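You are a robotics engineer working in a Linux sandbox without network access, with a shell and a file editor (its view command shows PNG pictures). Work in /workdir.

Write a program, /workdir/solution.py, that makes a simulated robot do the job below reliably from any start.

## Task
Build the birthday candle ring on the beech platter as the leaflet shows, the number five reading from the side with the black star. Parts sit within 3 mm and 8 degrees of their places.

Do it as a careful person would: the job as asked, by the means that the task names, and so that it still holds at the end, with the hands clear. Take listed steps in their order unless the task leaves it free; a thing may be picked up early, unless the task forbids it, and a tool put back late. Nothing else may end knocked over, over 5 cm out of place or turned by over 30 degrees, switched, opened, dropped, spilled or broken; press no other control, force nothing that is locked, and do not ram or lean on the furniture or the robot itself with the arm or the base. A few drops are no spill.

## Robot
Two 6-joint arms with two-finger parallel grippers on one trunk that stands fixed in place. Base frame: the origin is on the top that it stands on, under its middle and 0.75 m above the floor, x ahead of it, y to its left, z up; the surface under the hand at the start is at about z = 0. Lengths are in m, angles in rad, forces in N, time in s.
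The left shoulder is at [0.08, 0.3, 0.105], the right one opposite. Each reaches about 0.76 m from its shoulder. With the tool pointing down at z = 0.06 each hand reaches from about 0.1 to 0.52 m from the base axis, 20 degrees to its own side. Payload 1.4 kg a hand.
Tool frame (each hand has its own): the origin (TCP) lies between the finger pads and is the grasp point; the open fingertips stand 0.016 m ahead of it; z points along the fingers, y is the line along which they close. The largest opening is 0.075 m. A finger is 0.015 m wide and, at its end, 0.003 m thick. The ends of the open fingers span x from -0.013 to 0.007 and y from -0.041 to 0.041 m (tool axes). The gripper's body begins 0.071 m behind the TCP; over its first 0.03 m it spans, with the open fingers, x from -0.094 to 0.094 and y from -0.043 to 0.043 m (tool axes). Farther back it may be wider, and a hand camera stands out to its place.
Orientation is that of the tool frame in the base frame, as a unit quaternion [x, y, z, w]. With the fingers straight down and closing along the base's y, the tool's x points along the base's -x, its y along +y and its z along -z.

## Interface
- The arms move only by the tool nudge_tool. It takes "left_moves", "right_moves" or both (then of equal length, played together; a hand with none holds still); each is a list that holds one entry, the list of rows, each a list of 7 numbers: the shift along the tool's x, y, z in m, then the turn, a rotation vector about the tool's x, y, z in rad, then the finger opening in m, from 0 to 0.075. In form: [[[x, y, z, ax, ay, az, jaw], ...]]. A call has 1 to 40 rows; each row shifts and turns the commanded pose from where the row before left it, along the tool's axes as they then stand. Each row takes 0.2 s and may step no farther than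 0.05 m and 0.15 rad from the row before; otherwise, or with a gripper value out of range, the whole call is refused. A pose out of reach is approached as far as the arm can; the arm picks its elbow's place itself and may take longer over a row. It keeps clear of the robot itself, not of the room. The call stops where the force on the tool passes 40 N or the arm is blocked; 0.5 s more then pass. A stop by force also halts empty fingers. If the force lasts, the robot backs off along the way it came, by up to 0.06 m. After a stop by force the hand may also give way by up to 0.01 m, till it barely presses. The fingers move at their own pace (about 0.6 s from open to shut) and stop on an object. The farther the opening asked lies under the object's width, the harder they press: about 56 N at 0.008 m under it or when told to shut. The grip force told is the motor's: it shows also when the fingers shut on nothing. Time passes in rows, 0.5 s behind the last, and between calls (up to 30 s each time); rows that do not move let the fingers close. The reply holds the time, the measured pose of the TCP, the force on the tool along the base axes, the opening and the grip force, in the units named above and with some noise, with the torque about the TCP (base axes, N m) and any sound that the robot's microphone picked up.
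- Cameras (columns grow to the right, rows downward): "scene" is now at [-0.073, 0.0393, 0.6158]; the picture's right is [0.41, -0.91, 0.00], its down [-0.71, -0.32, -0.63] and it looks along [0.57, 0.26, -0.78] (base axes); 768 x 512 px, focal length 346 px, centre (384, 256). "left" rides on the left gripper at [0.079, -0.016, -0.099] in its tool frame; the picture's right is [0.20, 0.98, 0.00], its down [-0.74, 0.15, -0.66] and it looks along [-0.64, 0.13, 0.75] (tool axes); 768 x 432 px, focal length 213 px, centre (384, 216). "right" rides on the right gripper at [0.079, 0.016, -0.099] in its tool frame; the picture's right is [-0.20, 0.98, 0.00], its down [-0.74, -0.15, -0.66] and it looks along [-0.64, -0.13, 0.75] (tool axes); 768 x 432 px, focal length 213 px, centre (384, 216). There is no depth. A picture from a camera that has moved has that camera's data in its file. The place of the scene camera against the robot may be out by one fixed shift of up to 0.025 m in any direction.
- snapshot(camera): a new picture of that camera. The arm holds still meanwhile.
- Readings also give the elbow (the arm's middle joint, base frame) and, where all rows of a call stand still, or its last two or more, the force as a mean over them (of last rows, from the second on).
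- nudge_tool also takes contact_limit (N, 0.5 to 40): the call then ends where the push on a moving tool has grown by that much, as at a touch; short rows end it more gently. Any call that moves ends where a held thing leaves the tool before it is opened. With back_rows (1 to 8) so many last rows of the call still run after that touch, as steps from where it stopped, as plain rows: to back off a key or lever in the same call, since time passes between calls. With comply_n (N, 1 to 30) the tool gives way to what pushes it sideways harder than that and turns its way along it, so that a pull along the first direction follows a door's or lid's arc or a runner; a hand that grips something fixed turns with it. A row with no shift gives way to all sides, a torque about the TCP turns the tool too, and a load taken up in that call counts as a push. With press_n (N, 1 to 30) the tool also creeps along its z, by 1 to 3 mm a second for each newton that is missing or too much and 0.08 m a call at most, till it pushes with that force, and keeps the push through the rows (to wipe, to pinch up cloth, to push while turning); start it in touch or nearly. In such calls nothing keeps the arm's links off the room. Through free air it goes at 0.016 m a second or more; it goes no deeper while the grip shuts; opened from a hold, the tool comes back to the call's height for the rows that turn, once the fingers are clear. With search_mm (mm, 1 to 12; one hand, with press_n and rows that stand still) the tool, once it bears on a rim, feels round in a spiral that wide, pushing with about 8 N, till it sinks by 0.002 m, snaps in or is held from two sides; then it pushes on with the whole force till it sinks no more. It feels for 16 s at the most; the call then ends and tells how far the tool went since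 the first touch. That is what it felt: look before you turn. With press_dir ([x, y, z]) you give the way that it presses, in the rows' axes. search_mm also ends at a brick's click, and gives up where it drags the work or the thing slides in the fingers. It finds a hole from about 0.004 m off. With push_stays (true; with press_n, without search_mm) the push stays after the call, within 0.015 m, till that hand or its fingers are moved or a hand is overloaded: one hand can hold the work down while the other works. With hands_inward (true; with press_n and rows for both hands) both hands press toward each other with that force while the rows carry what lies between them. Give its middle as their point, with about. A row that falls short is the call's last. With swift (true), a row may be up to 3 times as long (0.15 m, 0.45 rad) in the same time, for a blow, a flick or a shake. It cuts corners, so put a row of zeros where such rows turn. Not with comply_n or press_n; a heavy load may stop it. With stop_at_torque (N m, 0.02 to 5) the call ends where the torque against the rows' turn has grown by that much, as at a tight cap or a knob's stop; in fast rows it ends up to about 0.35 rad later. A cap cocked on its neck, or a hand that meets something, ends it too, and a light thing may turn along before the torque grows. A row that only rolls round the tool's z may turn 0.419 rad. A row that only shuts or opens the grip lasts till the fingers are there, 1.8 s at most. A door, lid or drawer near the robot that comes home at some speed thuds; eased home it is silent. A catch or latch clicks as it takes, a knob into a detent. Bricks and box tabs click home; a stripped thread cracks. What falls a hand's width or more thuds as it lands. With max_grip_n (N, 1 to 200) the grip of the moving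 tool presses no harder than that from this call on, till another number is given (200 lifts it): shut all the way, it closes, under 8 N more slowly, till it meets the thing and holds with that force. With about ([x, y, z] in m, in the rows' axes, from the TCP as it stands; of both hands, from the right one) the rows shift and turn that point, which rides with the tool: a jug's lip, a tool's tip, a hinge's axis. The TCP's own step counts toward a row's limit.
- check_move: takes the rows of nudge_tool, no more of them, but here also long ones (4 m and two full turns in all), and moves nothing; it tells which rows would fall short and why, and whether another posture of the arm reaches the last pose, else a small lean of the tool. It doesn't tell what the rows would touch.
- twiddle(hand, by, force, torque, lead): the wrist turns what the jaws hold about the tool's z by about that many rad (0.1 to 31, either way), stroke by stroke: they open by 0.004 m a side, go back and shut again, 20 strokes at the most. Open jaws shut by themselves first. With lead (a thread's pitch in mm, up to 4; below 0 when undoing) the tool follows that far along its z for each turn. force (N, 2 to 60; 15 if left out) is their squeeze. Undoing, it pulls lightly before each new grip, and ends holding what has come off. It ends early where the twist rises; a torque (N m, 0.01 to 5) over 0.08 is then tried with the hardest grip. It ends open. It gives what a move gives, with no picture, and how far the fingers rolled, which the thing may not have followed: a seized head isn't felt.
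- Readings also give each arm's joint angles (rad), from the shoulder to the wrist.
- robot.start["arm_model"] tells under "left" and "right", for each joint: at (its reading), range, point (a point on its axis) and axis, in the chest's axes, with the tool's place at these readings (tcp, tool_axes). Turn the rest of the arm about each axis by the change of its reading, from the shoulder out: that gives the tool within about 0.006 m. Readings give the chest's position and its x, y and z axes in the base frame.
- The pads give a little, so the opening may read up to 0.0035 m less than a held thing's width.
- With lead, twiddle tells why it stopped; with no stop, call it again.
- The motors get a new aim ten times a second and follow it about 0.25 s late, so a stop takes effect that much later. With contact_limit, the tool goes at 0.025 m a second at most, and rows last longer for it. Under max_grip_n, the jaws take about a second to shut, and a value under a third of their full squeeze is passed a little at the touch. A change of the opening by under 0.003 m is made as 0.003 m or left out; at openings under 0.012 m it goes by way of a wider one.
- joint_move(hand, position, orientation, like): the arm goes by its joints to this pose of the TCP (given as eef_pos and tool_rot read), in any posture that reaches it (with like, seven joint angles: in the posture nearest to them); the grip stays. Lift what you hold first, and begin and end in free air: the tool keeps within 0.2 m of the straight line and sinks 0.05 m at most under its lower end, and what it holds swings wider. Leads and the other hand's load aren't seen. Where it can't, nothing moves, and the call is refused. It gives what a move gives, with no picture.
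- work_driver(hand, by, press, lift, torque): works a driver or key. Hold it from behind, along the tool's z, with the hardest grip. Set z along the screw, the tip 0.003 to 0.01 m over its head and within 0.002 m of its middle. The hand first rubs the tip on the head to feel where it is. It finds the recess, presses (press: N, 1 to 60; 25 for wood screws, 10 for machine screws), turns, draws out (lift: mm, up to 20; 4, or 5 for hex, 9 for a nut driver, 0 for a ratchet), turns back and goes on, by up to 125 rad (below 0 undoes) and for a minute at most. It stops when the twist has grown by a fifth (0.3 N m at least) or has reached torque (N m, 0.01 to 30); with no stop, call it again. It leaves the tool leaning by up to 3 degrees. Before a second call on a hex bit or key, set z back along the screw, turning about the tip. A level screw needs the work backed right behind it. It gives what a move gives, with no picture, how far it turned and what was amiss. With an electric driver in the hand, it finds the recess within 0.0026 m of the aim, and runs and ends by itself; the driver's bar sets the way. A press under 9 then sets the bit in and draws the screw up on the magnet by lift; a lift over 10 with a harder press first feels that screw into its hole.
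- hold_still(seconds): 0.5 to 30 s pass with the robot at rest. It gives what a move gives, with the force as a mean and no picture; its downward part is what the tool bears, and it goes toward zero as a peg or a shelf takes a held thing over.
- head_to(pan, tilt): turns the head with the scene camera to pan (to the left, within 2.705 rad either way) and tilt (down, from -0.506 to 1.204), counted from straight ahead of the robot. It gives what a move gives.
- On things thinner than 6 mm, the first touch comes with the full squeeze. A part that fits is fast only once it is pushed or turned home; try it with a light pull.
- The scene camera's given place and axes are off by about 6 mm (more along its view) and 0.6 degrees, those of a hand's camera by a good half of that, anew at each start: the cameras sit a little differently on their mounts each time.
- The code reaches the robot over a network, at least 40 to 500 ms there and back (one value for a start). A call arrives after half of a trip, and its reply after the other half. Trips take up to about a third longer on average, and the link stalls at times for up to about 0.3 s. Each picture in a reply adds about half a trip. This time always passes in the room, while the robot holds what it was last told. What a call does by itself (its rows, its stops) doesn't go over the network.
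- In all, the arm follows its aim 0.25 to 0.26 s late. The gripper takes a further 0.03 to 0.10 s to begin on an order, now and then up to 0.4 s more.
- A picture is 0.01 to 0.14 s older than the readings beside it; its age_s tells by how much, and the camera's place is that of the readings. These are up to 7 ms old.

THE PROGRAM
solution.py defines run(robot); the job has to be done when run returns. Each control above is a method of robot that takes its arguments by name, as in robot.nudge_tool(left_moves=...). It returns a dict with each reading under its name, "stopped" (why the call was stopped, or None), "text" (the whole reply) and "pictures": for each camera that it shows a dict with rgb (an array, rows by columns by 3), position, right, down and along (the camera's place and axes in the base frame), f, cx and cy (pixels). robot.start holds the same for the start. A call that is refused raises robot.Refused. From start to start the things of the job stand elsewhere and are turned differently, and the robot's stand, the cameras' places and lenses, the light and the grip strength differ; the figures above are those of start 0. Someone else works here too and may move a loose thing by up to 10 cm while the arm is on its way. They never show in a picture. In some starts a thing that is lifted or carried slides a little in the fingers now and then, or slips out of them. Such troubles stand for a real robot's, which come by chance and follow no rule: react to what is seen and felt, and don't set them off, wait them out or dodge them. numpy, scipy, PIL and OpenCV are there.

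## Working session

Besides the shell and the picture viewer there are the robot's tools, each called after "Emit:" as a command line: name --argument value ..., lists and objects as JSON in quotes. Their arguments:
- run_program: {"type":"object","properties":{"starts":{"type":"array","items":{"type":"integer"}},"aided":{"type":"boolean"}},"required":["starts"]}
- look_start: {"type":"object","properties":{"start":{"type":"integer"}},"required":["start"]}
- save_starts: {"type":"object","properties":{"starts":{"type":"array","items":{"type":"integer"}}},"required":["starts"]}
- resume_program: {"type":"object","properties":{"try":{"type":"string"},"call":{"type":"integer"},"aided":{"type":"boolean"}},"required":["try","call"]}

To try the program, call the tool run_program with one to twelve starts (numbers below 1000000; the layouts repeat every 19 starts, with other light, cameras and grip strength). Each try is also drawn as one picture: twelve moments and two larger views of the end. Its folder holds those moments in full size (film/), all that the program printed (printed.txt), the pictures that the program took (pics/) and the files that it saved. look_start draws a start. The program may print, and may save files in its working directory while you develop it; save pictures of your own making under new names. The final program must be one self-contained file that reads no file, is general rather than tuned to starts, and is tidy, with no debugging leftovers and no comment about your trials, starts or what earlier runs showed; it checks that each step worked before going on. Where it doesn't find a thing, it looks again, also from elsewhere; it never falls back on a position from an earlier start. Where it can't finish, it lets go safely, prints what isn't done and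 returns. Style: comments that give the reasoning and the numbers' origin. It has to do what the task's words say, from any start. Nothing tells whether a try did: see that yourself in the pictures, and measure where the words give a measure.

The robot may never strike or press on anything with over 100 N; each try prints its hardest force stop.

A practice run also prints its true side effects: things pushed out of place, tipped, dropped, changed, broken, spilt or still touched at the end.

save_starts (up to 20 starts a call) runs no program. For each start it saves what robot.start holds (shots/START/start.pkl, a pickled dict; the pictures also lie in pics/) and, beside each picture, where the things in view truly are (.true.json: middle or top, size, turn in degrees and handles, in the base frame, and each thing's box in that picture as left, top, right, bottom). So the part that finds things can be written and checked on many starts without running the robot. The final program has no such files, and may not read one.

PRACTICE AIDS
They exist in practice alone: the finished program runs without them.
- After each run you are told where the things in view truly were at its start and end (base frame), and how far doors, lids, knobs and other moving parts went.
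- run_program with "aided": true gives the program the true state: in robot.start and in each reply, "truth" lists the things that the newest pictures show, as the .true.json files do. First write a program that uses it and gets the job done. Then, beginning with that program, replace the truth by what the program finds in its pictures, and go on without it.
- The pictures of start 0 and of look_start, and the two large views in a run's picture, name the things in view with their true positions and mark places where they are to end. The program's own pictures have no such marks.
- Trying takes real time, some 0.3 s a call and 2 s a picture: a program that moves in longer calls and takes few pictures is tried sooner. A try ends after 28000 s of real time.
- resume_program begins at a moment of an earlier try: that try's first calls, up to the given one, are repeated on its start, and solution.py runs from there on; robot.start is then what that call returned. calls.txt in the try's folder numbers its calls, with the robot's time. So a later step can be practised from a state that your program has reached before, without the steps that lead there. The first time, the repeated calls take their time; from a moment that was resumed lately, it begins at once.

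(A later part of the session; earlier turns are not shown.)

```bash
cd /workdir; cat src/30_models.py src/70_planning.py
```

```text
# ======================================================================================
# The kit and its parts. Sizes (mm) were measured by fitting these models to hand-camera
# pictures from many sides. The program works in the kit's frame: origin on the table
# under the platter's middle, x away from the black star, y to the left, z up.
# ======================================================================================

BOARD_TOP, PLATTER_TOP, SLOT_TOP, PEG_TOP, QUARTER_THICK = 11.0, 29.2, 41.1, 34.2, 18.0
RING_RADIUS = 83.0      # pegs below and holes above share this circle, 45 degrees apart
QUARTER_OUT = 76.0      # a quarter's own origin lies this far from its arc's centre, under its centroid
STEM = 10.0             # cups and figures stand on round stems of this length
BORE = 14.0             # how deep a candle goes into its cup


def on_ring(degrees, radius=RING_RADIUS):
    return radius * np.cos(degrees * DEG), radius * np.sin(degrees * DEG)


def slot_frame(x, y, z0, z1, rim):
    return Prism(box(-5 - rim, 5 + rim, -15 - rim, 15 + rim) + (x, y), z0, z1, sharp="top sides",
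                 holes=[box(-5.25, 5.25, -15.25, 15.25) + (x, y)])


def rack(outline, top, holes, radius):
    return Prism(outline, BOARD_TOP, top, holes=[circle(radius, *hole) for hole in holes], sharp="top sides")


CUP_RACK, CANDLE_RACK = [(-110, 102 + 54 * k) for k in range(5)], [(-66, -140 - 44 * k) for k in range(5)]
FIGURE_RACK, FIVE_RACK = [(-132, -170 - 73 * k) for k in range(3)], [(-132, -95)]
BOARD = Body(Shape([
    Prism(box(-159.7, 139.3, -339.5, 339.5), 0, BOARD_TOP, sharp="top"),
    slot_frame(*FIVE_RACK[0], BOARD_TOP, 22.2, 5.7),
    rack(box(-124.7, -95.2, 85.1, 334.7), 21.2, CUP_RACK, 8.3),
    rack(box(-78.7, -53.3, -330.8, -125.2), 27, CANDLE_RACK, 6.7),
    rack(box(-146.7, -117.3, -332.4, -153.3), 21, FIGURE_RACK, 8.4),
], spacing=1.5 * MM), np.eye(4))
STAR = np.array([on_ring(36 * k, 5.4 if k % 2 else 12.8) for k in range(10)]) + (-42, 0)
PLATTER = Shape([
    Prism(circle(110), BOARD_TOP, PLATTER_TOP, sharp="top", rounded=(0, 1.8)),
    Prism(STAR, PLATTER_TOP - 0.4, PLATTER_TOP + 0.4, sharp="top"),
    slot_frame(0, 0, PLATTER_TOP, SLOT_TOP, 6.4),
    *[Prism(circle(7.9, *on_ring(22.5 + 45 * k)), PLATTER_TOP, PEG_TOP, sharp="top") for k in range(8)],
], spacing=1.5 * MM)

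# Flat figures are drawn as seen from the front (the star's side): u to the right, v up.
UPRIGHT = pose(rotation=[[0, 0, -1], [-1, 0, 0], [0, 1, 0]])
ACROSS_FACES, ACROSS_SIDES = turn(2, 90 * DEG), np.eye(3)   # frames whose y is the fingers' closing line
ON_BACK, ON_FRONT, ON_HEAD = turn(1, 90 * DEG), turn(1, -90 * DEG), turn(1, 180 * DEG)


def mirrored(half):
    half = np.array(half, float)
    return np.r_[half, (half * (-1, 1))[half[:, 0] > 0][::-1]]


def flat(outline, thickness, paint="wood"):
    return Prism(outline, -thickness / 2, thickness / 2, paint, frame=UPRIGHT)


class Kind:
    """One kind of part. Its own z points up when it is in place, with the origin in its foot.
    rests: how it can stand or lie on a flat top, the upright way first.
    grips: where the pads may take it: (point in mm, frame whose y they close along, width in mm, cost).
    pinches: grips that sit askew and serve only to fetch it from where no square grip can get.
    rack: the holes (mm) that are meant to hold it on the board.
    turns: in how many steps of a full turn about z it looks the same (24 stands for round)."""

    def __init__(self, name, paint, prisms, rests, grips, turns, rack=(), pinches=()):
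        self.name, self.paint, self.shape, self.turns = name, paint, Shape(prisms), turns
        self.grips, self.pinches = grips, pinches
        self.spins = pose(rotation=turn(2, np.arange(turns) * 2 * np.pi / turns))
        self.skin = np.vstack([prism.skin(3 * MM) for prism in prisms])
        points = np.random.default_rng(0).uniform(self.shape.low, self.shape.high, (4000, 3))
        depth = np.min([prism.distance(points) for prism in prisms if prism.paint == paint], 0)
        self.core = points[depth < -1.5 * MM][:80]   # well inside the painted volume
        self.rests = [self.resting(R) for R in rests]
        self.leanings = [self.resting(turn(1, a * DEG)) for a in range(15, 180 if turns > 1 else 360, 15)]
        self.seats = [level(x * MM, y * MM, BOARD_TOP * MM) for x, y in rack]

    def alike(self, T, like):
        """Of the poses in which the part looks as it does at T, the one that is nearest to `like`."""
        R = T[:3, :3].T @ like[:3, :3]
        angle, step = np.arctan2(R[1, 0] - R[0, 1], R[0, 0] + R[1, 1]), 2 * np.pi / self.turns
        return T @ level(yaw=angle if self.turns > 2 else step * round(angle / step))

    def resting(self, R):
        """The pose with this attitude that has the middle over the origin and the lowest point at z = 0."""
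        return pose((*-(R @ self.shape.middle)[:2], -(self.skin @ R[2]).min()), R)


def quarter(paint):
    arcs = np.r_[circle(100, -QUARTER_OUT, 0, -44.4, 44.4), circle(66.1, -QUARTER_OUT, 0, 44.4, -44.4)]
    holes = [circle(8.15, *np.subtract(on_ring(a), (QUARTER_OUT, 0))) for a in (-22.5, 22.5)]
    grips = [((*np.subtract(on_ring(a, 83), (QUARTER_OUT, 0)), 10), turn(2, (90 + a) * DEG), 34, abs(a) / 20)
             for a in (0, -12, 12, -32, 32)]
    return Kind(paint + " quarter", paint, [Prism(arcs, 0, QUARTER_THICK, paint, holes, rounded=(0.9, 0))], [np.eye(3)], grips, 1)


def stem(paint):
    return Prism(circle(7.8), 0, STEM, paint, rounded=(1.2, 0))


def figure(name, paint, outline, thickness, widest):
    prisms = [flat(outline, thickness, paint), Prism(circle(11), STEM, 14, rounded=(0.8, 0)), stem("wood")]
    grips = [((0, 0, 27), ACROSS_FACES, thickness, 0), ((0, 0, 36), ACROSS_FACES, thickness, 0.3),
             ((0, 0, widest[0]), ACROSS_SIDES, widest[1], 3)]
    return Kind(name, paint, prisms, [np.eye(3), turn(1, 97 * DEG)], grips, 2, FIGURE_RACK)   # the collar props it


PETALS = np.array([(13.1 + 6.6 * abs(np.cos(3 * a))) * np.array([np.sin(a), np.cos(a)]) + (0, 30.5)
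                   for a in np.arange(-160, 161, 5) * DEG])
DIGIT = np.r_[[(-14.6, 44.5), (-14.6, 77.9), (15.8, 77.9), (15.8, 68.4), (-5.4, 68.4)],
              circle(18.8, -0.9, 37.2, 103, -154), circle(9.1, -0.9, 37.2, -154, 125)]

RED, YELLOW, BLUE, GREEN = QUARTERS = [quarter(paint) for paint in ("red", "yellow", "blue", "green")]
HEART = figure("heart", "pink", mirrored([(2, 14), (11.2, 23.8), (17, 29.5), (19.5, 34.8), (20.1, 37.5), (18.7, 42.1),
                                          (14.9, 45.7), (11.1, 46.9), (6.8, 46.7), (3.2, 44.4), (0, 39.8)]), 12, (37, 40))
TREE = figure("tree", "teal", mirrored([(18.5, 14.7), (6.7, 27.5), (13.5, 27.5), (3.9, 39.5), (8.5, 39.5), (0, 52.2)]),
              11.7, (16, 37))
FLOWER = figure("flower", "orange", np.r_[PETALS, [(5, 14), (-5, 14)]], 11.5, (40, 35))
FIVE = Kind("five", "purple",
            [flat(DIGIT, 11.7, "purple"), flat(box(-19, 19, 13.7, 19.9), 13.7), flat(box(-14.5, 14.5, 0, 13.7), 9)],
            [np.eye(3), ON_BACK, ON_FRONT],
            [((0, 0, 48), ACROSS_FACES, 11.7, 0), ((0, 0, 54), ACROSS_FACES, 11.7, 0.3),
             ((0, -0.6, 73), ACROSS_SIDES, 30.4, 3), ((0, 0, 18), ACROSS_SIDES, 38, 3.5)], 1, FIVE_RACK)
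CUP = Kind("cup", "brass", [Prism(circle(12), STEM, 26.2, "brass", [circle(6.1)], rounded=(0.7, 0)), stem("brass")],
           [np.eye(3), ON_BACK, ON_HEAD], [((0, 0, 19.5), ACROSS_SIDES, 24, 0), ((0, 0, 15), ACROSS_SIDES, 24, 0.7)], 24,
           CUP_RACK, [((0, 0, 20), turn(0, cant * DEG), 25, abs(cant) / 8) for cant in (-20, -10, 10, 20)])   # it topples at 25
CANDLE = Kind("candle", "wax",
              [Prism(circle(6.1), 0, 65.8, "wax", sharp="sides bottom", rounded=(1.3, 0)), Cone(6.1, 65.8, 75, "wax")],
              [np.eye(3), ON_BACK], [((0, 0, 38), ACROSS_SIDES, 12, 0), ((0, 0, 54), ACROSS_SIDES, 12, 0.4)], 24,
              CANDLE_RACK)


class Part(Body):
    def __init__(self, kind, T):
        super().__init__(kind.shape, T)
        self.kind, self.place = kind, None   # place: the Place that it has been put in


class Place:
    """Where a part is to go: at `seat` on the thing in the place `on`, or in the kit's frame.
    depth: how far (mm) the part sinks from the first touch of the rims until it is home."""

    def __init__(self, name, kind, seat, depth, on=None):
        self.name, self.kind, self.seat, self.depth, self.on, self.part = name, kind, seat, depth * MM, on, None

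    @property
    def pose(self):
        return self.on.part.pose @ self.seat if self.on else self.seat

    @property
    def is_open(self):
        return self.part is None and self.on.part is not None

    def takes(self, T):
        """Whether a part at T is in this place: within two thirds of the 3 mm and 8 degrees allowed."""
        miss = step_to(T, self.kind.alike(self.pose, T))
        return size(miss[:3]) < 2 * MM and size(miss[3:]) < 5.3 * DEG


def leaflet_steps(platter):
    """The places in the order of the leaflet's steps 2 to 7; step 1 is the bare platter. Angles count
    to the left from the side opposite the star."""
    base = Place("platter", None, np.eye(4), 0)
    base.part = platter
    ring = {a: Place(kind.name, kind, level(*np.multiply(on_ring(a, QUARTER_OUT), MM), PLATTER_TOP * MM, a * DEG),
                     PEG_TOP - PLATTER_TOP, base) for kind, a in ((RED, 45), (YELLOW, -45), (BLUE, 135), (GREEN, -135))}

    def hole(kind, a):
        middle = min(ring, key=lambda b: abs(a - b))
        x, y = on_ring(a - middle)
        seat = level(*np.array([x - QUARTER_OUT, y, QUARTER_THICK - STEM]) * MM, -middle * DEG)   # parallel to the five
        return Place(f"{kind.name} at {a} degrees", kind, seat, STEM, ring[middle])

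    five = Place("five", FIVE, level(z=PLATTER_TOP * MM), SLOT_TOP - PLATTER_TOP, base)
    cups = [hole(CUP, a) for a in (22.5, -22.5, 67.5, -67.5, -157.5)]
    figures = [hole(FLOWER, 157.5), hole(TREE, -112.5), hole(HEART, 112.5)]
    candles = [Place("candle in the " + cup.name, CANDLE, level(z=(26 - BORE) * MM), BORE, cup) for cup in cups]
    return [*ring.values(), five, *cups, *figures, *candles]


# ======================================================================================
# The hand and the arm as solids, measured from the cameras' pictures of each other.
# ======================================================================================

OPEN = 0.075
MOUNT = {"left": pose(np.array([79.06, -16.47, -100.0]) * MM, Rotation.from_rotvec([-0.5997, -0.4871, 1.3038]).as_matrix()),
         "right": pose(np.array([79.12, 16.33, -98.6]) * MM, Rotation.from_rotvec([-0.5142, -0.6323, 1.6894]).as_matrix())}

# A finger is a wedge with a flat front. Sections across it (tool axes, mm): z, x of its back, thickness.
FINGER_FRONT, FLARE = 6.7, 0.066   # behind the TCP the inner faces draw apart, by this much for each mm
FINGER = np.array([(15.9, -4.7, 2.55), (0, -18.5, 5.3), (-11, -28.5, 7.3), (-38, -53.3, 18.6), (-45, -70, 24),
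                   (-52, -90, 28), (-72, -97, 28)])
FINGER_HULLS = [Hull([(x, w, z) for z, back, thick in FINGER[k:k + 2] for x in (FINGER_FRONT, back)
                      for w in (max(-FLARE * z, 0), thick)]) for k in range(len(FINGER) - 1)]
PALM_HULL = Hull([(x, y, z) for x in (-97, 13) for y in (-47, 47) for z in (-57, -190)])


def finger_balls():
    """Rows of x, y, z, radius on the finger at +y, less than a candle's width apart. The radius is the
    room that the finger needs: 2 mm at the tip, more higher up, where a lean of the hand tells more."""
    balls = []
    for z in (15.9, 11, 5, -2, -10, -19, -28, -38, -46, -54, -66):
        back, thick = (np.interp(-z, -FINGER[:, 0], FINGER[:, k]) for k in (1, 2))
        balls += [(x, w, z, 2 + 0.06 * (15.9 - z)) for w in np.linspace(0, thick, 2 + (thick > 15))
                  for x in np.linspace(back, FINGER_FRONT, int((FINGER_FRONT - back) / (9 - z / 5)) + 2)]
    return np.array(balls) * MM


FINGER_BALLS = finger_balls()
PALM_BALLS = np.array([(x, y, -80, 28) for x in (-77, -44, -11) for y in (-26, 0, 26)]          # rails
                      + [(-44, 0, z, 38) for z in (-115, -145, -175)]                           # motors
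                      + [(x, 0, -114, 18) for x in (10, 35, 60)]) * MM                          # camera stalk


def ball_row(start, end, radius, spacing=35):
    centres = np.linspace(start, end, int(size(np.subtract(end, start)) / spacing) + 2)
    return np.c_[centres, np.full(len(centres), radius)] * MM


def trunk(pole, half_length, half_width, height):
    """The head's pole and the arms' feet, in the base frame."""
    feet = [Prism(box(-half_length, half_length, -half_width, half_width) + base[:2] / MM, 0, height) for base in ARM_BASE.values()]
    return Shape([Prism(circle(pole, -5, 0), 0, 700), *feet], spacing=0.02)


# Balls in the frames of arm_frames: column, upper arm, forearm and wrist.
LINK_BALLS = [ball_row((0, 0, -85), (0, 0, -50), 38),
              np.r_[ball_row((0, 0, 0), (0, 0, 25), 44), ball_row((0, 0, 70), (0, 0, 220), 32)],
              np.r_[ball_row((0, 0, 0), (-60, 0, 10), 48), ball_row((-47, 0, 60), (-9, 0, 215), 35)],
              np.r_[ball_row((0, 0, 0), (0, 0, -25), 42), ball_row((55, 0, -74), (0, 0, -74), 42)]]
TRUNK = trunk(55, 37, 100, 8)

# The robot's guard halts a hand that comes near the trunk or an upper arm. It goes by the readings and by
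# solids of its own; the ones here are fitted to the answers of check_move and match them to about 5 mm.
GUARDED_TRUNK = trunk(41, 30, 106, 59)
GUARDED_ARM = np.r_[ball_row((15, 0, 29), (-33, 0, 250), 35, 17), np.array([(2, 0, 2, 46)]) * MM]


def guarded_hand(hand, jaw):
    half = jaw / MM / 2
    side = np.array([(-1.5, half + 23, 9, 10), (-34, half + 12, -17, 12), (-73, 41, -70, 28), (-10, 44, -60, 25)])
    camera = (78, 19 * np.sign(MOUNT[hand][1, 3]), -114, 20)
    return np.vstack([side, side * (1, -1, 1, 1), camera, (-42, 0, -117, 33), (-47, 0, -183, 38)]) * MM


def hand_balls(hand, jaw):
    """Rows of x, y, z, radius in the tool's frame."""
    finger = FINGER_BALLS + (0, jaw / 2, 0, 0)
    camera = np.r_[MOUNT[hand][:3, 3] + (0.01, 0, -0.011), 0.025]
    return np.vstack([finger, finger * (1, -1, 1, 1), PALM_BALLS, camera])


def moved_balls(T, balls):
    centres = apply(T, balls[:, :3])
    return np.concatenate([centres, np.broadcast_to(balls[:, 3:], centres.shape[:-1] + (1,))], -1)


def pair_clearance(a, b):
    """The least gap between two sets of balls; the first may be a stack of sets."""
    squares = (a[..., :3] ** 2).sum(-1)[..., None] + (b[..., :3] ** 2).sum(-1)[..., None, :]
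    squares = squares - 2 * a[..., :3] @ np.swapaxes(b[..., :3], -1, -2)
    return (np.sqrt(np.maximum(squares, 0)) - a[..., 3:] - b[..., None, :, 3]).min((-1, -2))


# ======================================================================================
# Choosing a grasp: one hold on the part has to suit both where it lies and where it goes.
# Costs are in rough units of risk; 1 is about that of working with the hand tipped by 45 degrees.
# ======================================================================================

# Where on the pads the part is taken (tool x and z, mm) and what that costs: deeper holds better.
PAD_SPOTS = ((-3, 3, 0), (-2, 8.5, 0.15), (0, 11.5, 0.4), (1, 13.5, 1.0))
PLAY = 11 * MM        # the fingers open this much wider than the part, some five times the aim's error
REGRASP_COST = 3.0
# Shares of the safety margins that a plan may use up if there is no other, and that a move may use up once begun.
MORE_SLACK, LAST_SLACK = 0.5, 1.0


class Holds:
    """All holds on a kind of part, as poses of the tool in the part's frame."""

    def __init__(self, kind, with_pinches):
        grips = [(*grip, False) for grip in kind.grips] + [(*grip, True) for grip in kind.pinches if with_pinches]
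        rows = [(pose(np.array(point) * MM, frame @ turn(2, side) @ turn(1, angle) @ FINGERS_DOWN) @ pose((-x * MM, 0, -z * MM)),
                 (x * MM, 0, z * MM), width * MM, cost + spot_cost, askew)
                for point, frame, width, cost, askew in grips for side in ((0, np.pi) if kind.turns == 1 else (0,))
                for angle in np.arange(-180, 180, 7.5) * DEG for x, z, spot_cost in PAD_SPOTS]
        self.kind = kind
        self.tools, self.spots, self.widths, self.costs, self.askew = (np.array(column) for column in zip(*rows))


def way_out(tools, kind, T):
    """The shift that takes the open fingers off a part at T: up, but in the plane of the pads."""
    across = tools[..., :3, 1]
    way = unit(UP - across * across[..., 2:])
    tips = apply(tools, np.array([(FINGER_FRONT, 0, 15.9), (-4.7, 0, 15.9)]) * MM)[..., 2].min(-1)
    return way * np.maximum(apply(T, kind.skin)[:, 2].max() + 8 * MM - tips, 25 * MM)[..., None]


def tool_costs(arm, tools, jaw, kind, T, bodies, slack):
    """The cost of working on the part at T with the tool at each of the poses; inf where it can't be done.
    slack: the share of the safety margins that may be used up."""
    tilts = np.pi - tilt_of(tools)
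    costs = np.where(tilts < (70 + 8 * slack) * DEG, (tilts / (45 * DEG)) ** 2, np.inf)
    k = np.flatnonzero(costs < np.inf)
    out = way_out(tools[k], kind, T)
    q = np.array([arm.joints(shifted(tools[k], share * out)) for share in (0, 0.5, 1)])
    room = arm.calibration.room(q).min(0)
    # Joints that are nearly in line or near a limit follow small corrections badly.
    costs[k] += np.where(room > JOINT_SPARE * (1 - 0.8 * slack), np.maximum(1 - room / 0.25, 0) ** 2 + 0.3 * q[0, :, 4] ** 2, np.inf)
    for mishap, penalty in arm.mishaps:   # another try had better be made some 15 degrees or 25 mm from this
        turned = (tools[k, :3, :3] - mishap[:3, :3]).reshape(-1, 9) / np.sqrt(2)
        costs[k] += penalty * np.exp(-(size(turned) / (15 * DEG)) ** 2 - (size(tools[k, :3, 3] - mishap[:3, 3]) / 0.025) ** 2)
    q, k = q[:, costs[k] < np.inf], k[costs[k] < np.inf]
    for stage in range(3):
        if len(k):
            parked = PARKED[arm.other.hand]
            gap = arm.clearance(q[stage], jaw, bodies + [Body(kind.shape, T)] * (stage == 0), other=parked)
            guard = arm.guard_room(q[stage], jaw, parked)
            free = (gap > -2.5 * MM * slack) & (guard > (6 - 24 * slack) * MM)
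            tightness = np.maximum(1 - gap / (4 * MM), 0) ** 2 + 2 * np.maximum(1 - guard / (12 * MM), 0) ** 2
            costs[k] += np.where(free, tightness * (1.5 if stage == 0 else 0.5), np.inf)
            q, k = q[:, free], k[free]
    return costs


def hold_costs(arm, holds, T, bodies, wanted, slack):
    """For each wanted hold, the least cost over the part's symmetries, and the part's pose that has it."""
    poses = T @ holds.kind.spins
    costs = np.full((len(holds.tools), len(poses)), np.inf)
    if tilt_of(T) > 10 * DEG or T[2, 3] > (BOARD_TOP + 3) * MM or resting_place(holds.kind, T).depth:
        wanted = wanted & ~holds.askew   # such a grip suits only a part that stands free
    for width in np.unique(holds.widths[wanted]):
        k = wanted & (holds.widths == width)
        tools = (poses @ holds.tools[k, None]).reshape(-1, 4, 4)
        costs[k] = tool_costs(arm, tools, width + PLAY, holds.kind, T, bodies, slack).reshape(-1, len(poses))
    return costs.min(1), poses[costs.argmin(1)]


class Plan:
    """With this arm and hold, the part is taken at the pose `start` and put down in the place."""

    def __init__(self, cost, part, arm, holds, k, start, place):
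        self.cost, self.part, self.arm, self.start, self.place = cost, part, arm, start, place
        self.hold, self.spot, self.width = holds.tools[k], holds.spots[k], holds.widths[k]


def resting_place(kind, T):
    """The pose T as a place; it is as deep as the rack's hole, if it lies in one."""
    racked = any(size((T - seat)[:3, 3]) < 3 * MM for seat in kind.seats)
    depth = height_map(T[None, :3, 3] + (0.009, 0, 0), [BOARD], 0)[0] / MM - BOARD_TOP if racked else 0
    return Place("rack" if racked else "top", kind, T, depth)


def resting_places(cell, part, bodies):
    """Where a part may be put down to be taken anew, with what that costs: its rack, or free stretches of the top."""
    kind, places = part.kind, []
    yaws = np.arange(0, 360 / kind.turns, 45) * DEG
    for seat in kind.seats:
        if is_free(kind, seat[None], bodies)[0] and len(places) < 4:
            places += [(0.5, resting_place(kind, seat @ level(yaw=yaw))) for yaw in ((0, np.pi) if kind is FIVE else yaws)]
    spots = np.mgrid[-0.24:0.12:0.01, -0.32:0.33:0.01, 0:1].reshape(3, -1).T
    ring = np.insert(circle(1)[::3], 2, 0, axis=1) * (size((kind.shape.high - kind.shape.low)[:2]) / 2 + 0.008)
    heights = height_map((spots[:, None] + np.r_[ring, ring / 2]).reshape(-1, 3), [BOARD], 0).reshape(len(spots), -1)
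    spots[:, 2] = heights[:, 0]
    spots = spots[(np.ptp(heights, axis=1) == 0) & (heights[:, 0] <= BOARD_TOP * MM)]
    room = np.min([body.distance(spots + 0.012 * UP, 0.15) for body in bodies if body is not BOARD], 0) - size(ring[0])
    for arm in cell.arms * 2:
        reach = size((spots - apply(cell.base, ARM_BASE[arm.hand]))[:, :2])
        merit = np.where(room > 0.005, np.minimum(room, 0.04) - 0.25 * np.abs(reach - 0.33), -np.inf)
        if len(spots) and merit.max() > -0.05:
            spot = spots[merit.argmax()]
            room = np.minimum(room, size(spots - spot) - 0.08)
            for k, rest in list(enumerate(kind.rests))[kind is CANDLE:]:   # a candle would topple if it stood free
                places += [(0 if kind in QUARTERS else 1 + (k > 0), resting_place(kind, level(*spot, yaw) @ rest))
                           for yaw in (yaws if abs(rest[2, 2]) > 0.99 else np.arange(0, 360, 45) * DEG)]
    return places


def plan_move(cell, part, place, bodies, detours=True, slack=0.0):
    """The first move of the cheapest way that brings the part to the place (None: to any resting
    place), if need be by way of up to three resting places. None if there is no way."""
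    holds, arms = Holds(part.kind, slack > 0), cell.arms
    base = np.array([holds.costs + cell.handicap(arm) for arm in arms])

    def costs_at(T, wanted):
        return [np.array(column) for column in zip(*(hold_costs(arm, holds, T, bodies, k, slack) for arm, k in zip(arms, wanted)))]

    def plan(costs, target):
        a, k = np.unravel_index(costs.argmin(), costs.shape)
        return Plan(costs[a, k], part, arms[a], holds, k, starts[a, k], target)

    everywhere = base < np.inf
    taking, starts = costs_at(part.pose, everywhere)
    if taking.min() == np.inf:
        return None
    plans = [plan(base + taking + costs_at(place.pose, taking < np.inf)[0], place)] if place else []
    if not place or detours and plans[0].cost > base.min() + 2 * REGRASP_COST:
        ending = costs_at(place.pose, everywhere)[0] if place else None
        rests = [(cost + REGRASP_COST, rest) for cost, rest in resting_places(cell, part, bodies)
                 if size(step_to(rest.pose, part.pose) * (1, 1, 1, 0.05, 0.05, 0.05)) > 0.02]
        # One resting place needs only the holds that suit the start or the end, which is much quicker.
        for wanted in ((taking < np.inf) | (ending < np.inf), everywhere) if place else (taking < np.inf,):
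            there = [costs_at(rest.pose, wanted)[0] for _, rest in rests]
            onward = [cost + ((base + costs + ending).min() if place else 0) for (cost, _), costs in zip(rests, there)]
            for _ in range(2 * (wanted is everywhere)):
                onward = [min(best, cost + min((base + costs + other).min() + more for other, more in zip(there, onward)))
                          for (cost, _), costs, best in zip(rests, there, onward)]
            plans += [plan(base + taking + costs + more, rest) for costs, more, (_, rest) in zip(there, onward, rests)]
            if any(plan.cost < np.inf for plan in plans):
                break
    return min((plan for plan in plans if plan.cost < np.inf), key=lambda plan: plan.cost, default=None)
```

```bash
cd /workdir; sh dev/build.sh; cat src/80_handling.py src/90_run.py
```

```text
2429 solution.py


# ======================================================================================
# Taking a part and putting it in. Part, hole and fingers are measured in one picture from
# close by, so that the errors of the camera's own pose drop out.
# ======================================================================================

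GRIP_FORCE, WAX_GRIP_FORCE = 60, 35   # N: a hard grip keeps a tall part from pivoting; wax gets less
SEEK_FORCE, SEAT_FORCE, FIRM_FORCE = 7, 14, 27   # N: to find the hole, to seat a part, for a tight fit (up to 25 N)
HOVER = 1.5 * MM      # over the rim: so low that the way down adds little error
CARRY_HEIGHT = 0.025  # over a part's seat: clear of the deepest hole (16 mm) and of a neighbouring quarter (18 mm)


def measure(cell, part, view):
    """Fits a loose part anew. If it isn't where it was, it is struck off."""
    if part in cell.parts:
        others, best = [body for body in cell.bodies() if body is not part], None
        for T in either_end(part.kind, part.pose):
            for reaches in ((3, 2.5), (8, 6, 4, 3)):
                trial = Part(part.kind, T)
                support = refit(trial, [view], others, reaches).support
                if best is None or support > best[0] + 0.1:   # it takes a clearly better fit to overturn what is known
                    best = support, trial
        # From close by, a true fit has a support of 0.65 or more; pale wax has less, and its colour has to vouch for it.
        if best[0] > 0.55 or part.kind is CANDLE and best[0] > (0.25 if presence(best[1], view, others)[1] > 0.4 else 0.45):
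            part.pose = best[1].pose
            return
        cell.lose(part)
    raise Trouble(f"the {part.kind.name} isn't where it was")


def in_axes(R, shift, turning):
    """trust_of for standard deviations that are given in the axes R."""
    both = np.kron(np.eye(2), R)
    return both @ trust_of(shift, turning) @ both.T


def set_grip(arm, T):
    arm.held.pose, arm.grip = T, inv(arm.tool) @ T


class GripFit:
    """Fits a held part. The flat pads centre it and square it, unless it is a curved quarter; it can only shift
    between them and pivot about their closing line. Known edges are passed over, or a stem would be mistaken
    for the hole that is made for it."""

    def __init__(self, cell, arm, view, standing):
        self.arm, self.others = arm, [body for body in cell.bodies() if body is not arm.held]
        self.spot = pose(arm.plan.spot)
        self.pinch = arm.plan.hold @ self.spot   # the point between the pads, in the part's frame
        big = arm.held.kind in QUARTERS          # perspective tells these parts' distance, and so their height
        self.free, self.at_height = np.array([1, big, 1, big, 1, big], bool), standing and not big
        known = [view.edges_of(body, self.others, 1) for body in self.others]
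        points, directions = finger_edges(view.mount, view.gap, 1 * MM)
        known.append((apply(arm.tool, points), directions @ arm.tool[:3, :3].T))
        self.view = view.ignoring(*(np.vstack(column) for column in zip(*known)))
        self.unmoved = self.near(arm.held.pose, *((1, 1, (3,) + FINE) if standing or big else (0.2, 0.3, FINE[1:])))

    def near(self, T, shift, pivot, reaches, move=np.zeros(6)):
        """The fit within about `shift` mm and `pivot` degrees of the pose T, moved by a step in the tool's axes."""
        tool = self.arm.tool
        centre = tool @ nudged(self.spot, (step_to(self.spot, inv(tool) @ T @ self.pinch) + move) * self.free)
        points, directions = self.view.edges_of(Part(self.arm.held.kind, centre @ inv(self.pinch)), self.others, 1.5)
        trust = in_axes(tool[:3, :3], np.where(self.free[:3], shift, 0.3), np.where(self.free[3:], pivot, 0.4))
        trust[2, 2] += self.at_height / (0.2 * MM) ** 2
        # Neighbouring edge points err alike, so a picture is worth about 25 of them; fewer than that tell nothing.
        fit = Fit([(self.view, points, directions)] * (len(points) >= 25), centre, centre, trust * len(points) / 25, reaches)
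        fit.pose = fit.pose @ inv(self.pinch)
        return fit

    def merit(self, fit):
        """The share of matched edges, with no credit for a pose that hides the weak ones, less what it takes
        to believe in so large a change: 0.1 for 15 mm or 40 degrees."""
        change = step_to(self.arm.held.pose @ self.pinch, fit.pose @ self.pinch)
        doubt = 0.1 * min(size(change[:3]) / (15 * MM) + size(change[3:]) / (40 * DEG), 1.5)
        return fit.support * min(fit.count / max(self.unmoved.count, 1), 1) - doubt

    def nearby(self):
        return self.near(self.arm.held.pose, 2, 2, (4, 3) + FINE)

    def anywhere(self):
        """The best fit if the part may have slid, up or more likely down, and pivoted."""
        part, down = self.arm.held, -self.arm.tool[2, :3]
        fits = [self.near(T, 4, 8, COARSE[1:], np.r_[slide * MM * down, 0, pivot * DEG, 0])
                for T in either_end(part.kind, part.pose) for slide in range(-5, 16, 5) for pivot in range(-45, 46, 15)]
        return max((self.near(fit.pose, 2, 4, (3,) + FINE) for fit in sorted(fits, key=self.merit)[-6:]), key=self.merit)


def measure_held(cell, arm, view, standing=False, searching=False):
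    """One camera tells distance badly. So the grip is measured well only while the part stands at a known
    height; in the air it is merely trimmed, unless a search shows that the part has clearly moved."""
    fitter = GripFit(cell, arm, view, standing)
    fit = fitter.unmoved
    for search in (fitter.nearby, fitter.anywhere) * searching:
        other = search() if fit.count and fit.support < 0.75 else fit
        if other.support > 0.45 and fitter.merit(other) > fitter.merit(fit) + 0.1:
            fit = other
    if fit.support > 0.25 or not fit.count:
        set_grip(arm, fit.pose)


def measure_carrier(cell, place, view):
    """Fits the platter, and then the quarter or cup that the part goes into."""
    if place.on is None:
        return
    if not cell.track_platter([view]):
        raise Trouble("the platter isn't where it was")
    if place.on.part is None:
        raise Trouble(f"the {place.on.name} isn't in its place")
    if place.on.part is not cell.platter:
        cell.track(place.on.part, [view], (0.5, FINE[1:]))


def grasp(cell, plan, tool):
    """Goes down from over the part to this pose of the tool, closes, and measures how the part sits in the hand."""
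    arm, part, start = plan.arm, plan.part, plan.part.pose
    arm.settle(shifted(tool, way_out(tool, part.kind, start)), 1.5 * MM)
    arm.feel(tool)
    arm.settle(tool, 0.8 * MM)
    arm.shut(WAX_GRIP_FORCE if part.kind is CANDLE else GRIP_FORCE)
    if not -4.5 * MM < arm.gap - plan.width < 2.5 * MM:
        arm.open(plan.width + PLAY)
        arm.slide(shifted(tool, way_out(tool, part.kind, start)))
        raise Trouble(f"the fingers didn't close on the {part.kind.name} as they should")
    arm.held, arm.plan, arm.jaw = part, plan, plan.width
    set_grip(arm, start)
    view = cell.look(arm)
    set_grip(arm, start)   # anew, as the picture has told better where the tool is
    measure_held(cell, arm, view, standing=True, searching=True)


def take(cell, plan):
    arm, part, kind = plan.arm, plan.part, plan.part.kind
    cell.turn_to(arm)
    part.pose, arm.jaw, arm.target = plan.start, plan.width + PLAY, plan.start @ plan.hold
    arm.travel(arm.joints(shifted(arm.target, way_out(arm.target, kind, part.pose))), arm.joints(arm.target))
    measure(cell, part, cell.look(arm))
    moved, tool = step_to(plan.start, part.pose), part.pose @ plan.hold
    if cell.lost or size(moved[:3]) > 6 * MM or size(moved[3:]) > 10 * DEG or \
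            tool_costs(arm, tool[None], arm.jaw, kind, part.pose, cell.obstacles(part), LAST_SLACK)[0] == np.inf:
        raise Trouble("things lie otherwise than they seemed")
    plan.start = part.pose
    grasp(cell, plan, tool)
    if arm.slide(shifted(arm.tool, CARRY_HEIGHT * UP), 0.006):
        raise Trouble(f"the {kind.name} doesn't come up")


def best_spin(cell, arm, place):
    """The cost and pose of the held part's best way to stand in the place, with the grip as it truly is."""
    poses = place.pose @ place.kind.spins
    costs = tool_costs(arm, poses @ inv(arm.grip), arm.jaw + PLAY, place.kind, poses[0], cell.obstacles(), LAST_SLACK)
    return costs.min(), poses[costs.argmin()]


def seen_pose(cell, part, guesses, views, least_support):
    """Where the pictures show a part that should stand in its hole at one of the guesses; None if they
    don't, or show it upside down."""
    others, trust = [body for body in cell.bodies() if body is not part], trust_of((0.3, 0.3, 3), (1, 1, 4))
    fits = [max((fit_part(Part(part.kind, T), views, others, trust, (4, 3) + FINE) for T in poses), key=lambda fit: fit.support)
            for poses in zip(*(either_end(part.kind, T) for T in guesses))]
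    if fits[0].support > max(least_support, fits[-1].support - 0.03):
        floor = min(T[2, 3] for T in guesses)   # it can't be lower than that, though one picture may make it seem so
        return shifted(fits[0].pose, max(floor - fits[0].pose[2, 3], 0) * UP)


class Insertion:
    """Puts the held part in a place."""

    def __init__(self, cell, arm, place):
        self.cell, self.arm, self.place, self.part, self.spin = cell, arm, place, arm.held, None

    @property
    def home(self):
        return self.place.kind.alike(self.place.pose, self.spin)

    @property
    def height(self):
        return self.part.pose[2, 3] - self.home[2, 3]

    def tool_at(self, height, aside=np.zeros(3)):
        return shifted(self.home, height * UP + aside) @ inv(self.arm.grip)

    def feet(self):
        """The two ends of what has to go in, in the tool's frame."""
        half = self.part.shape.high[1] / 2 * (self.part.kind.turns == 1)
        return apply(self.arm.grip, np.array([(0, half, 0), (0, -half, 0)]))

    def look(self, searching):
        view = self.cell.look(self.arm)
        measure_held(self.cell, self.arm, view, searching=searching)
        measure_carrier(self.cell, self.place, view)

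    def approach(self):
        """To just over the rim, by way of a stop higher up that shows whether the part has slid on the way.
        A quarter comes down 4 mm outside its place, as there are only 2 mm between it and its neighbours."""
        arm = self.arm
        aside = self.place.pose[:3, 0] * 4 * MM * (self.place.kind in QUARTERS and self.place.depth > 0)
        for _ in range(3):
            cost, self.spin = best_spin(self.cell, arm, self.place)
            if cost == np.inf:
                raise Trouble(f"the {self.part.kind.name} can't be put down as it is held")
            arm.target = self.tool_at(0)
            arm.travel(arm.joints(self.tool_at(CARRY_HEIGHT, aside)), arm.joints(arm.target))
            grip = arm.grip
            self.look(searching=True)
            slid = step_to(grip, arm.grip)
            if size(slid[:3]) < 2 * MM and size(slid[3:]) < 3 * DEG:
                break
        arm.settle(self.tool_at(CARRY_HEIGHT, aside), 1 * MM, self.feet())
        arm.feel(self.tool_at(self.place.depth + 2 * HOVER, aside))

    def aim(self, aside):
        """Moves and looks in turn until the picture shows the foot over the hole, which has about 0.4 mm of
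        play. A small move is good to about as much."""
        for _ in range(3):
            self.arm.settle(self.tool_at(self.place.depth + HOVER, aside), 0.35 * MM, self.feet())
            self.look(searching=False)   # this close to the hole, the foot's outline can't be told from the rim
            if self.arm.miss(self.tool_at(self.height, aside), self.feet()) < (0.55 if self.place.depth else 2) * MM:
                return

    @property
    def has_entered(self):
        """A foot that is thought to be up to 3 mm in may still stand on the rim."""
        return self.height < max(self.place.depth - 4 * MM, 2.5 * MM)

    def sink(self, force):
        """Presses down until the part sinks no more."""
        for _ in range(4):
            before = self.height
            self.arm.press(force, 6)
            if self.height < 0 or before - self.height < 0.7 * MM:
                return

    def learn_from_rim(self):
        """While the foot stands on the rim, its height is known. That settles what one camera tells badly,
        the distance: the part is shifted along the line of sight to that height and fitted there."""
        arm, view = self.arm, self.cell.look(self.arm)
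        measure_carrier(self.cell, self.place, view)
        if self.part.kind not in QUARTERS:
            sight = self.part.pose[:3, 3] - view.eye
            set_grip(arm, shifted(self.part.pose, sight * np.clip(self.place.depth - self.height, -4 * MM, 4 * MM) / sight[2]))
        measure_held(self.cell, arm, view, standing=True)

    def drive_home(self):
        """Presses harder on a part that has entered, and returns that force. The wrist is soft, so a tipped
        hand also pushes sideways, which may slide the platter: it presses no harder than needed."""
        tipped, force = tilt_of(self.arm.tool) < 155 * DEG, SEEK_FORCE
        for harder in (SEAT_FORCE,) if tipped else (SEAT_FORCE, FIRM_FORCE):
            if self.height > (2 if tipped else 1) * MM or force == SEEK_FORCE and not tipped:
                force = harder
                self.sink(force)
        return force

    def push(self, insist):
        """Presses down, gently until the part has entered; returns whether it has.
        insist: with a good aim, press harder on the rim as well."""
        force = SEEK_FORCE
        self.sink(force)
        if self.place.depth and not self.has_entered:
            self.learn_from_rim()
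            if insist and self.arm.miss(self.tool_at(self.height), self.feet()) < 0.6 * MM:
                force = SEAT_FORCE
                self.sink(force)
        if self.place.depth and self.has_entered:
            force = max(force, self.drive_home())
        self.arm.ease(force)
        # To come down beside the hole, a part has to be 16 mm or more aside; less is a pivot between the pads.
        return self.has_entered and self.arm.miss(self.tool_at(self.height), self.feet()) < 10 * MM

    def lift_to(self, height):
        self.arm.slide(shifted(self.arm.tool, (height - self.height) * UP), 0.004)

    def run(self):
        for attempt in range(10):
            try:
                self.approach()
                # If true aim doesn't do it, the aim goes round the hole in a widening spiral.
                self.aim(0.4 * MM * np.sqrt(max(attempt - 2, 0)) * turn(2, 2.4 * attempt)[:, 0])
            except Contact:
                if attempt > 2:
                    raise
                if self.place.depth or not attempt:   # a flat top that is met again just where it was has been reached
                    self.lift_to(CARRY_HEIGHT + 5 * MM)
                    continue
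            if self.push(attempt > 2) or not self.place.depth:
                return self.release()
            self.lift_to(CARRY_HEIGHT)
        raise Trouble(f"the {self.part.kind.name} doesn't go in")

    def release(self):
        """Lets go, draws back and sees whether the part stands in the place; if that isn't sure, it is struck
        off. A part that has jammed half way squares itself when let go, and is taken again and pressed home."""
        cell, arm, place, part = self.cell, self.arm, self.place, self.part
        try:
            for attempt in range(3):
                proud = self.height if self.height > 2 * MM else 0
                arm.open(arm.jaw + PLAY)
                part.pose = self.home
                arm.slide(shifted(arm.tool, way_out(arm.tool, part.kind, shifted(part.pose, proud * UP))), 0.008)
                view = cell.look(arm)
                if place not in cell.places:
                    return measure(cell, part, view)
                measure_carrier(cell, place, view)
                part.pose = self.home
                # From close by, a seated part has a support of 0.6 or more; chance likenesses stay under 0.5.
                seen = seen_pose(cell, part, [shifted(self.home, h * UP) for h in {0, proud / 2, proud}], [view], 0.5)
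                if part not in cell.parts or seen is None:
                    break
                if not proud:   # one picture tells distance only to about 2 mm; within that, the touch is believed
                    sight = unit(seen[:3, 3] - view.eye)
                    seen = shifted(seen, sight * np.clip((self.home - seen)[:3, 3] @ sight, -2 * MM, 2 * MM))
                if place.takes(seen):
                    part.pose = fit_part(part, [view], cell.bodies(), trust_of((0.7, 0.7, 0.1), (0.2, 0.2, 3)), FINE).pose
                    place.part, part.place = part, place
                    return
                if attempt == 2 or seen[2, 3] < self.home[2, 3] + 1.5 * MM:
                    break
                part.pose = seen
                grasp(cell, arm.plan, seen @ inv(arm.grip))
                self.sink(SEEK_FORCE)
                arm.ease(self.drive_home())
            raise Trouble("it isn't seen to stand as it should")
        except Trouble:
            if not arm.held:
                cell.lose(part)
            raise


def let_go(cell, arm):
    """Frees a hand after trouble: a held part goes back to where it was or to another resting place,
    and failing that is set down just where it is."""
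    part = arm.held
    if part:
        places = [(0, resting_place(part.kind, arm.plan.start))] + resting_places(cell, part, cell.obstacles())
        for _, place in sorted(((cost + best_spin(cell, arm, place)[0], place) for cost, place in places), key=lambda p: p[0])[:3]:
            if arm.held:
                with suppress(Trouble):
                    arm.rise()
                    Insertion(cell, arm, place).run()
    if arm.held:
        with suppress(Trouble):
            arm.press(SEEK_FORCE, 30)
            arm.ease(SEEK_FORCE)
        cell.lose(part)
    if arm.squeezing:
        arm.open(arm.jaw + PLAY)
    arm.rise()


# ======================================================================================
# The job
# ======================================================================================

def cheapest(cell, parts, place, without=(), **options):
    plans = [plan_move(cell, part, place, cell.obstacles(part, *without), **options) for part in parts]
    return min((plan for plan in plans if plan), key=lambda plan: plan.cost, default=None)


def choose(cell, place):
    """The next move toward filling the place: of the handiest part of its kind, or of a part that is in the way."""
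    loose = [part for part in cell.parts if not part.place]
    skin = apply(place.pose, place.kind.skin)
    blocking = [part for part in loose if part.distance(skin, 0.01).min() < 2 * MM]
    fitting = [part for part in loose if part.kind is place.kind and all(other is part for other in blocking)]
    plan = cheapest(cell, fitting, place, detours=False)
    if not plan or plan.cost > 2 * REGRASP_COST + 1:
        plan = cheapest(cell, fitting, place) or cheapest(cell, fitting, place, slack=MORE_SLACK)
    if not plan and not blocking:   # the fewest of the nearest parts without which there would be a way
        ends = [place.pose[:3, 3]] + [part.middle for part in fitting]
        near = sorted((part for part in loose if part not in fitting), key=lambda part: size(ends - part.middle).min())
        blocking = next((near[:count][::-1] for count in (1, 2, 3, 4)
                         if cheapest(cell, fitting, place, near[:count], slack=MORE_SLACK)), [])
    for part in blocking:
        plan = plan or cheapest(cell, [part], None) or cheapest(cell, [part], None, slack=MORE_SLACK)
    if not plan:
        for part in fitting + blocking:   # they may lie otherwise than they seem
            cell.lose(part)
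        raise Trouble(f"the hands can't get at the {place.kind.name}")
    return plan


def fill(cell, place):
    """One attempt at one move toward filling the place."""
    cell.working.target = np.eye(4)
    try:
        if cell.lost or not any(part.kind is place.kind and not part.place for part in cell.parts):
            return cell.search()
        plan = choose(cell, place)
        take(cell, plan)
        Insertion(cell, plan.arm, plan.place).run()
    except Trouble as trouble:
        print(f"{place.name}: {trouble}")
        cell.working.mishaps.append((cell.working.target, trouble.penalty))
        let_go(cell, cell.working)


def inspect(cell):
    """Looks at the finished ring from three sides and strikes off what isn't seen in its place."""
    cell.working.rise()
    views = cell.look_round(cell.working, 1.0 * (size((GROUND - cell.platter.middle)[:, :2]) < 0.12), 3)
    if not cell.track_platter(views):
        raise Trouble("the ring can't be checked")
    for place in cell.places:
        if place.part:
            seen = seen_pose(cell, place.part, [place.part.pose], views, 0.35)
            if seen is None or not place.takes(seen):
                cell.lose(place.part)


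def build(cell):
    """Fills the places in their order, going back to any whose part has come out again."""
    attempts = {place: 0 for place in cell.places}
    cell.find_kit()
    while True:
        if all(place.part for place in cell.places):
            inspect(cell)
        place = next((place for place in cell.places if not place.part), None)
        if place is None or attempts[place] == 16:
            return
        attempts[place] += 1
        fill(cell, place)


def run(robot):
    cell = Cell(robot)
    try:
        build(cell)
        cell.working.travel(PARKED[cell.working.hand])
    except (Trouble, robot.Refused) as trouble:
        print("stopped:", trouble)
    undone = [place.name for place in cell.places if not place.part]
    print("not done: " + ", ".join(undone) if undone else "the ring is built")
```

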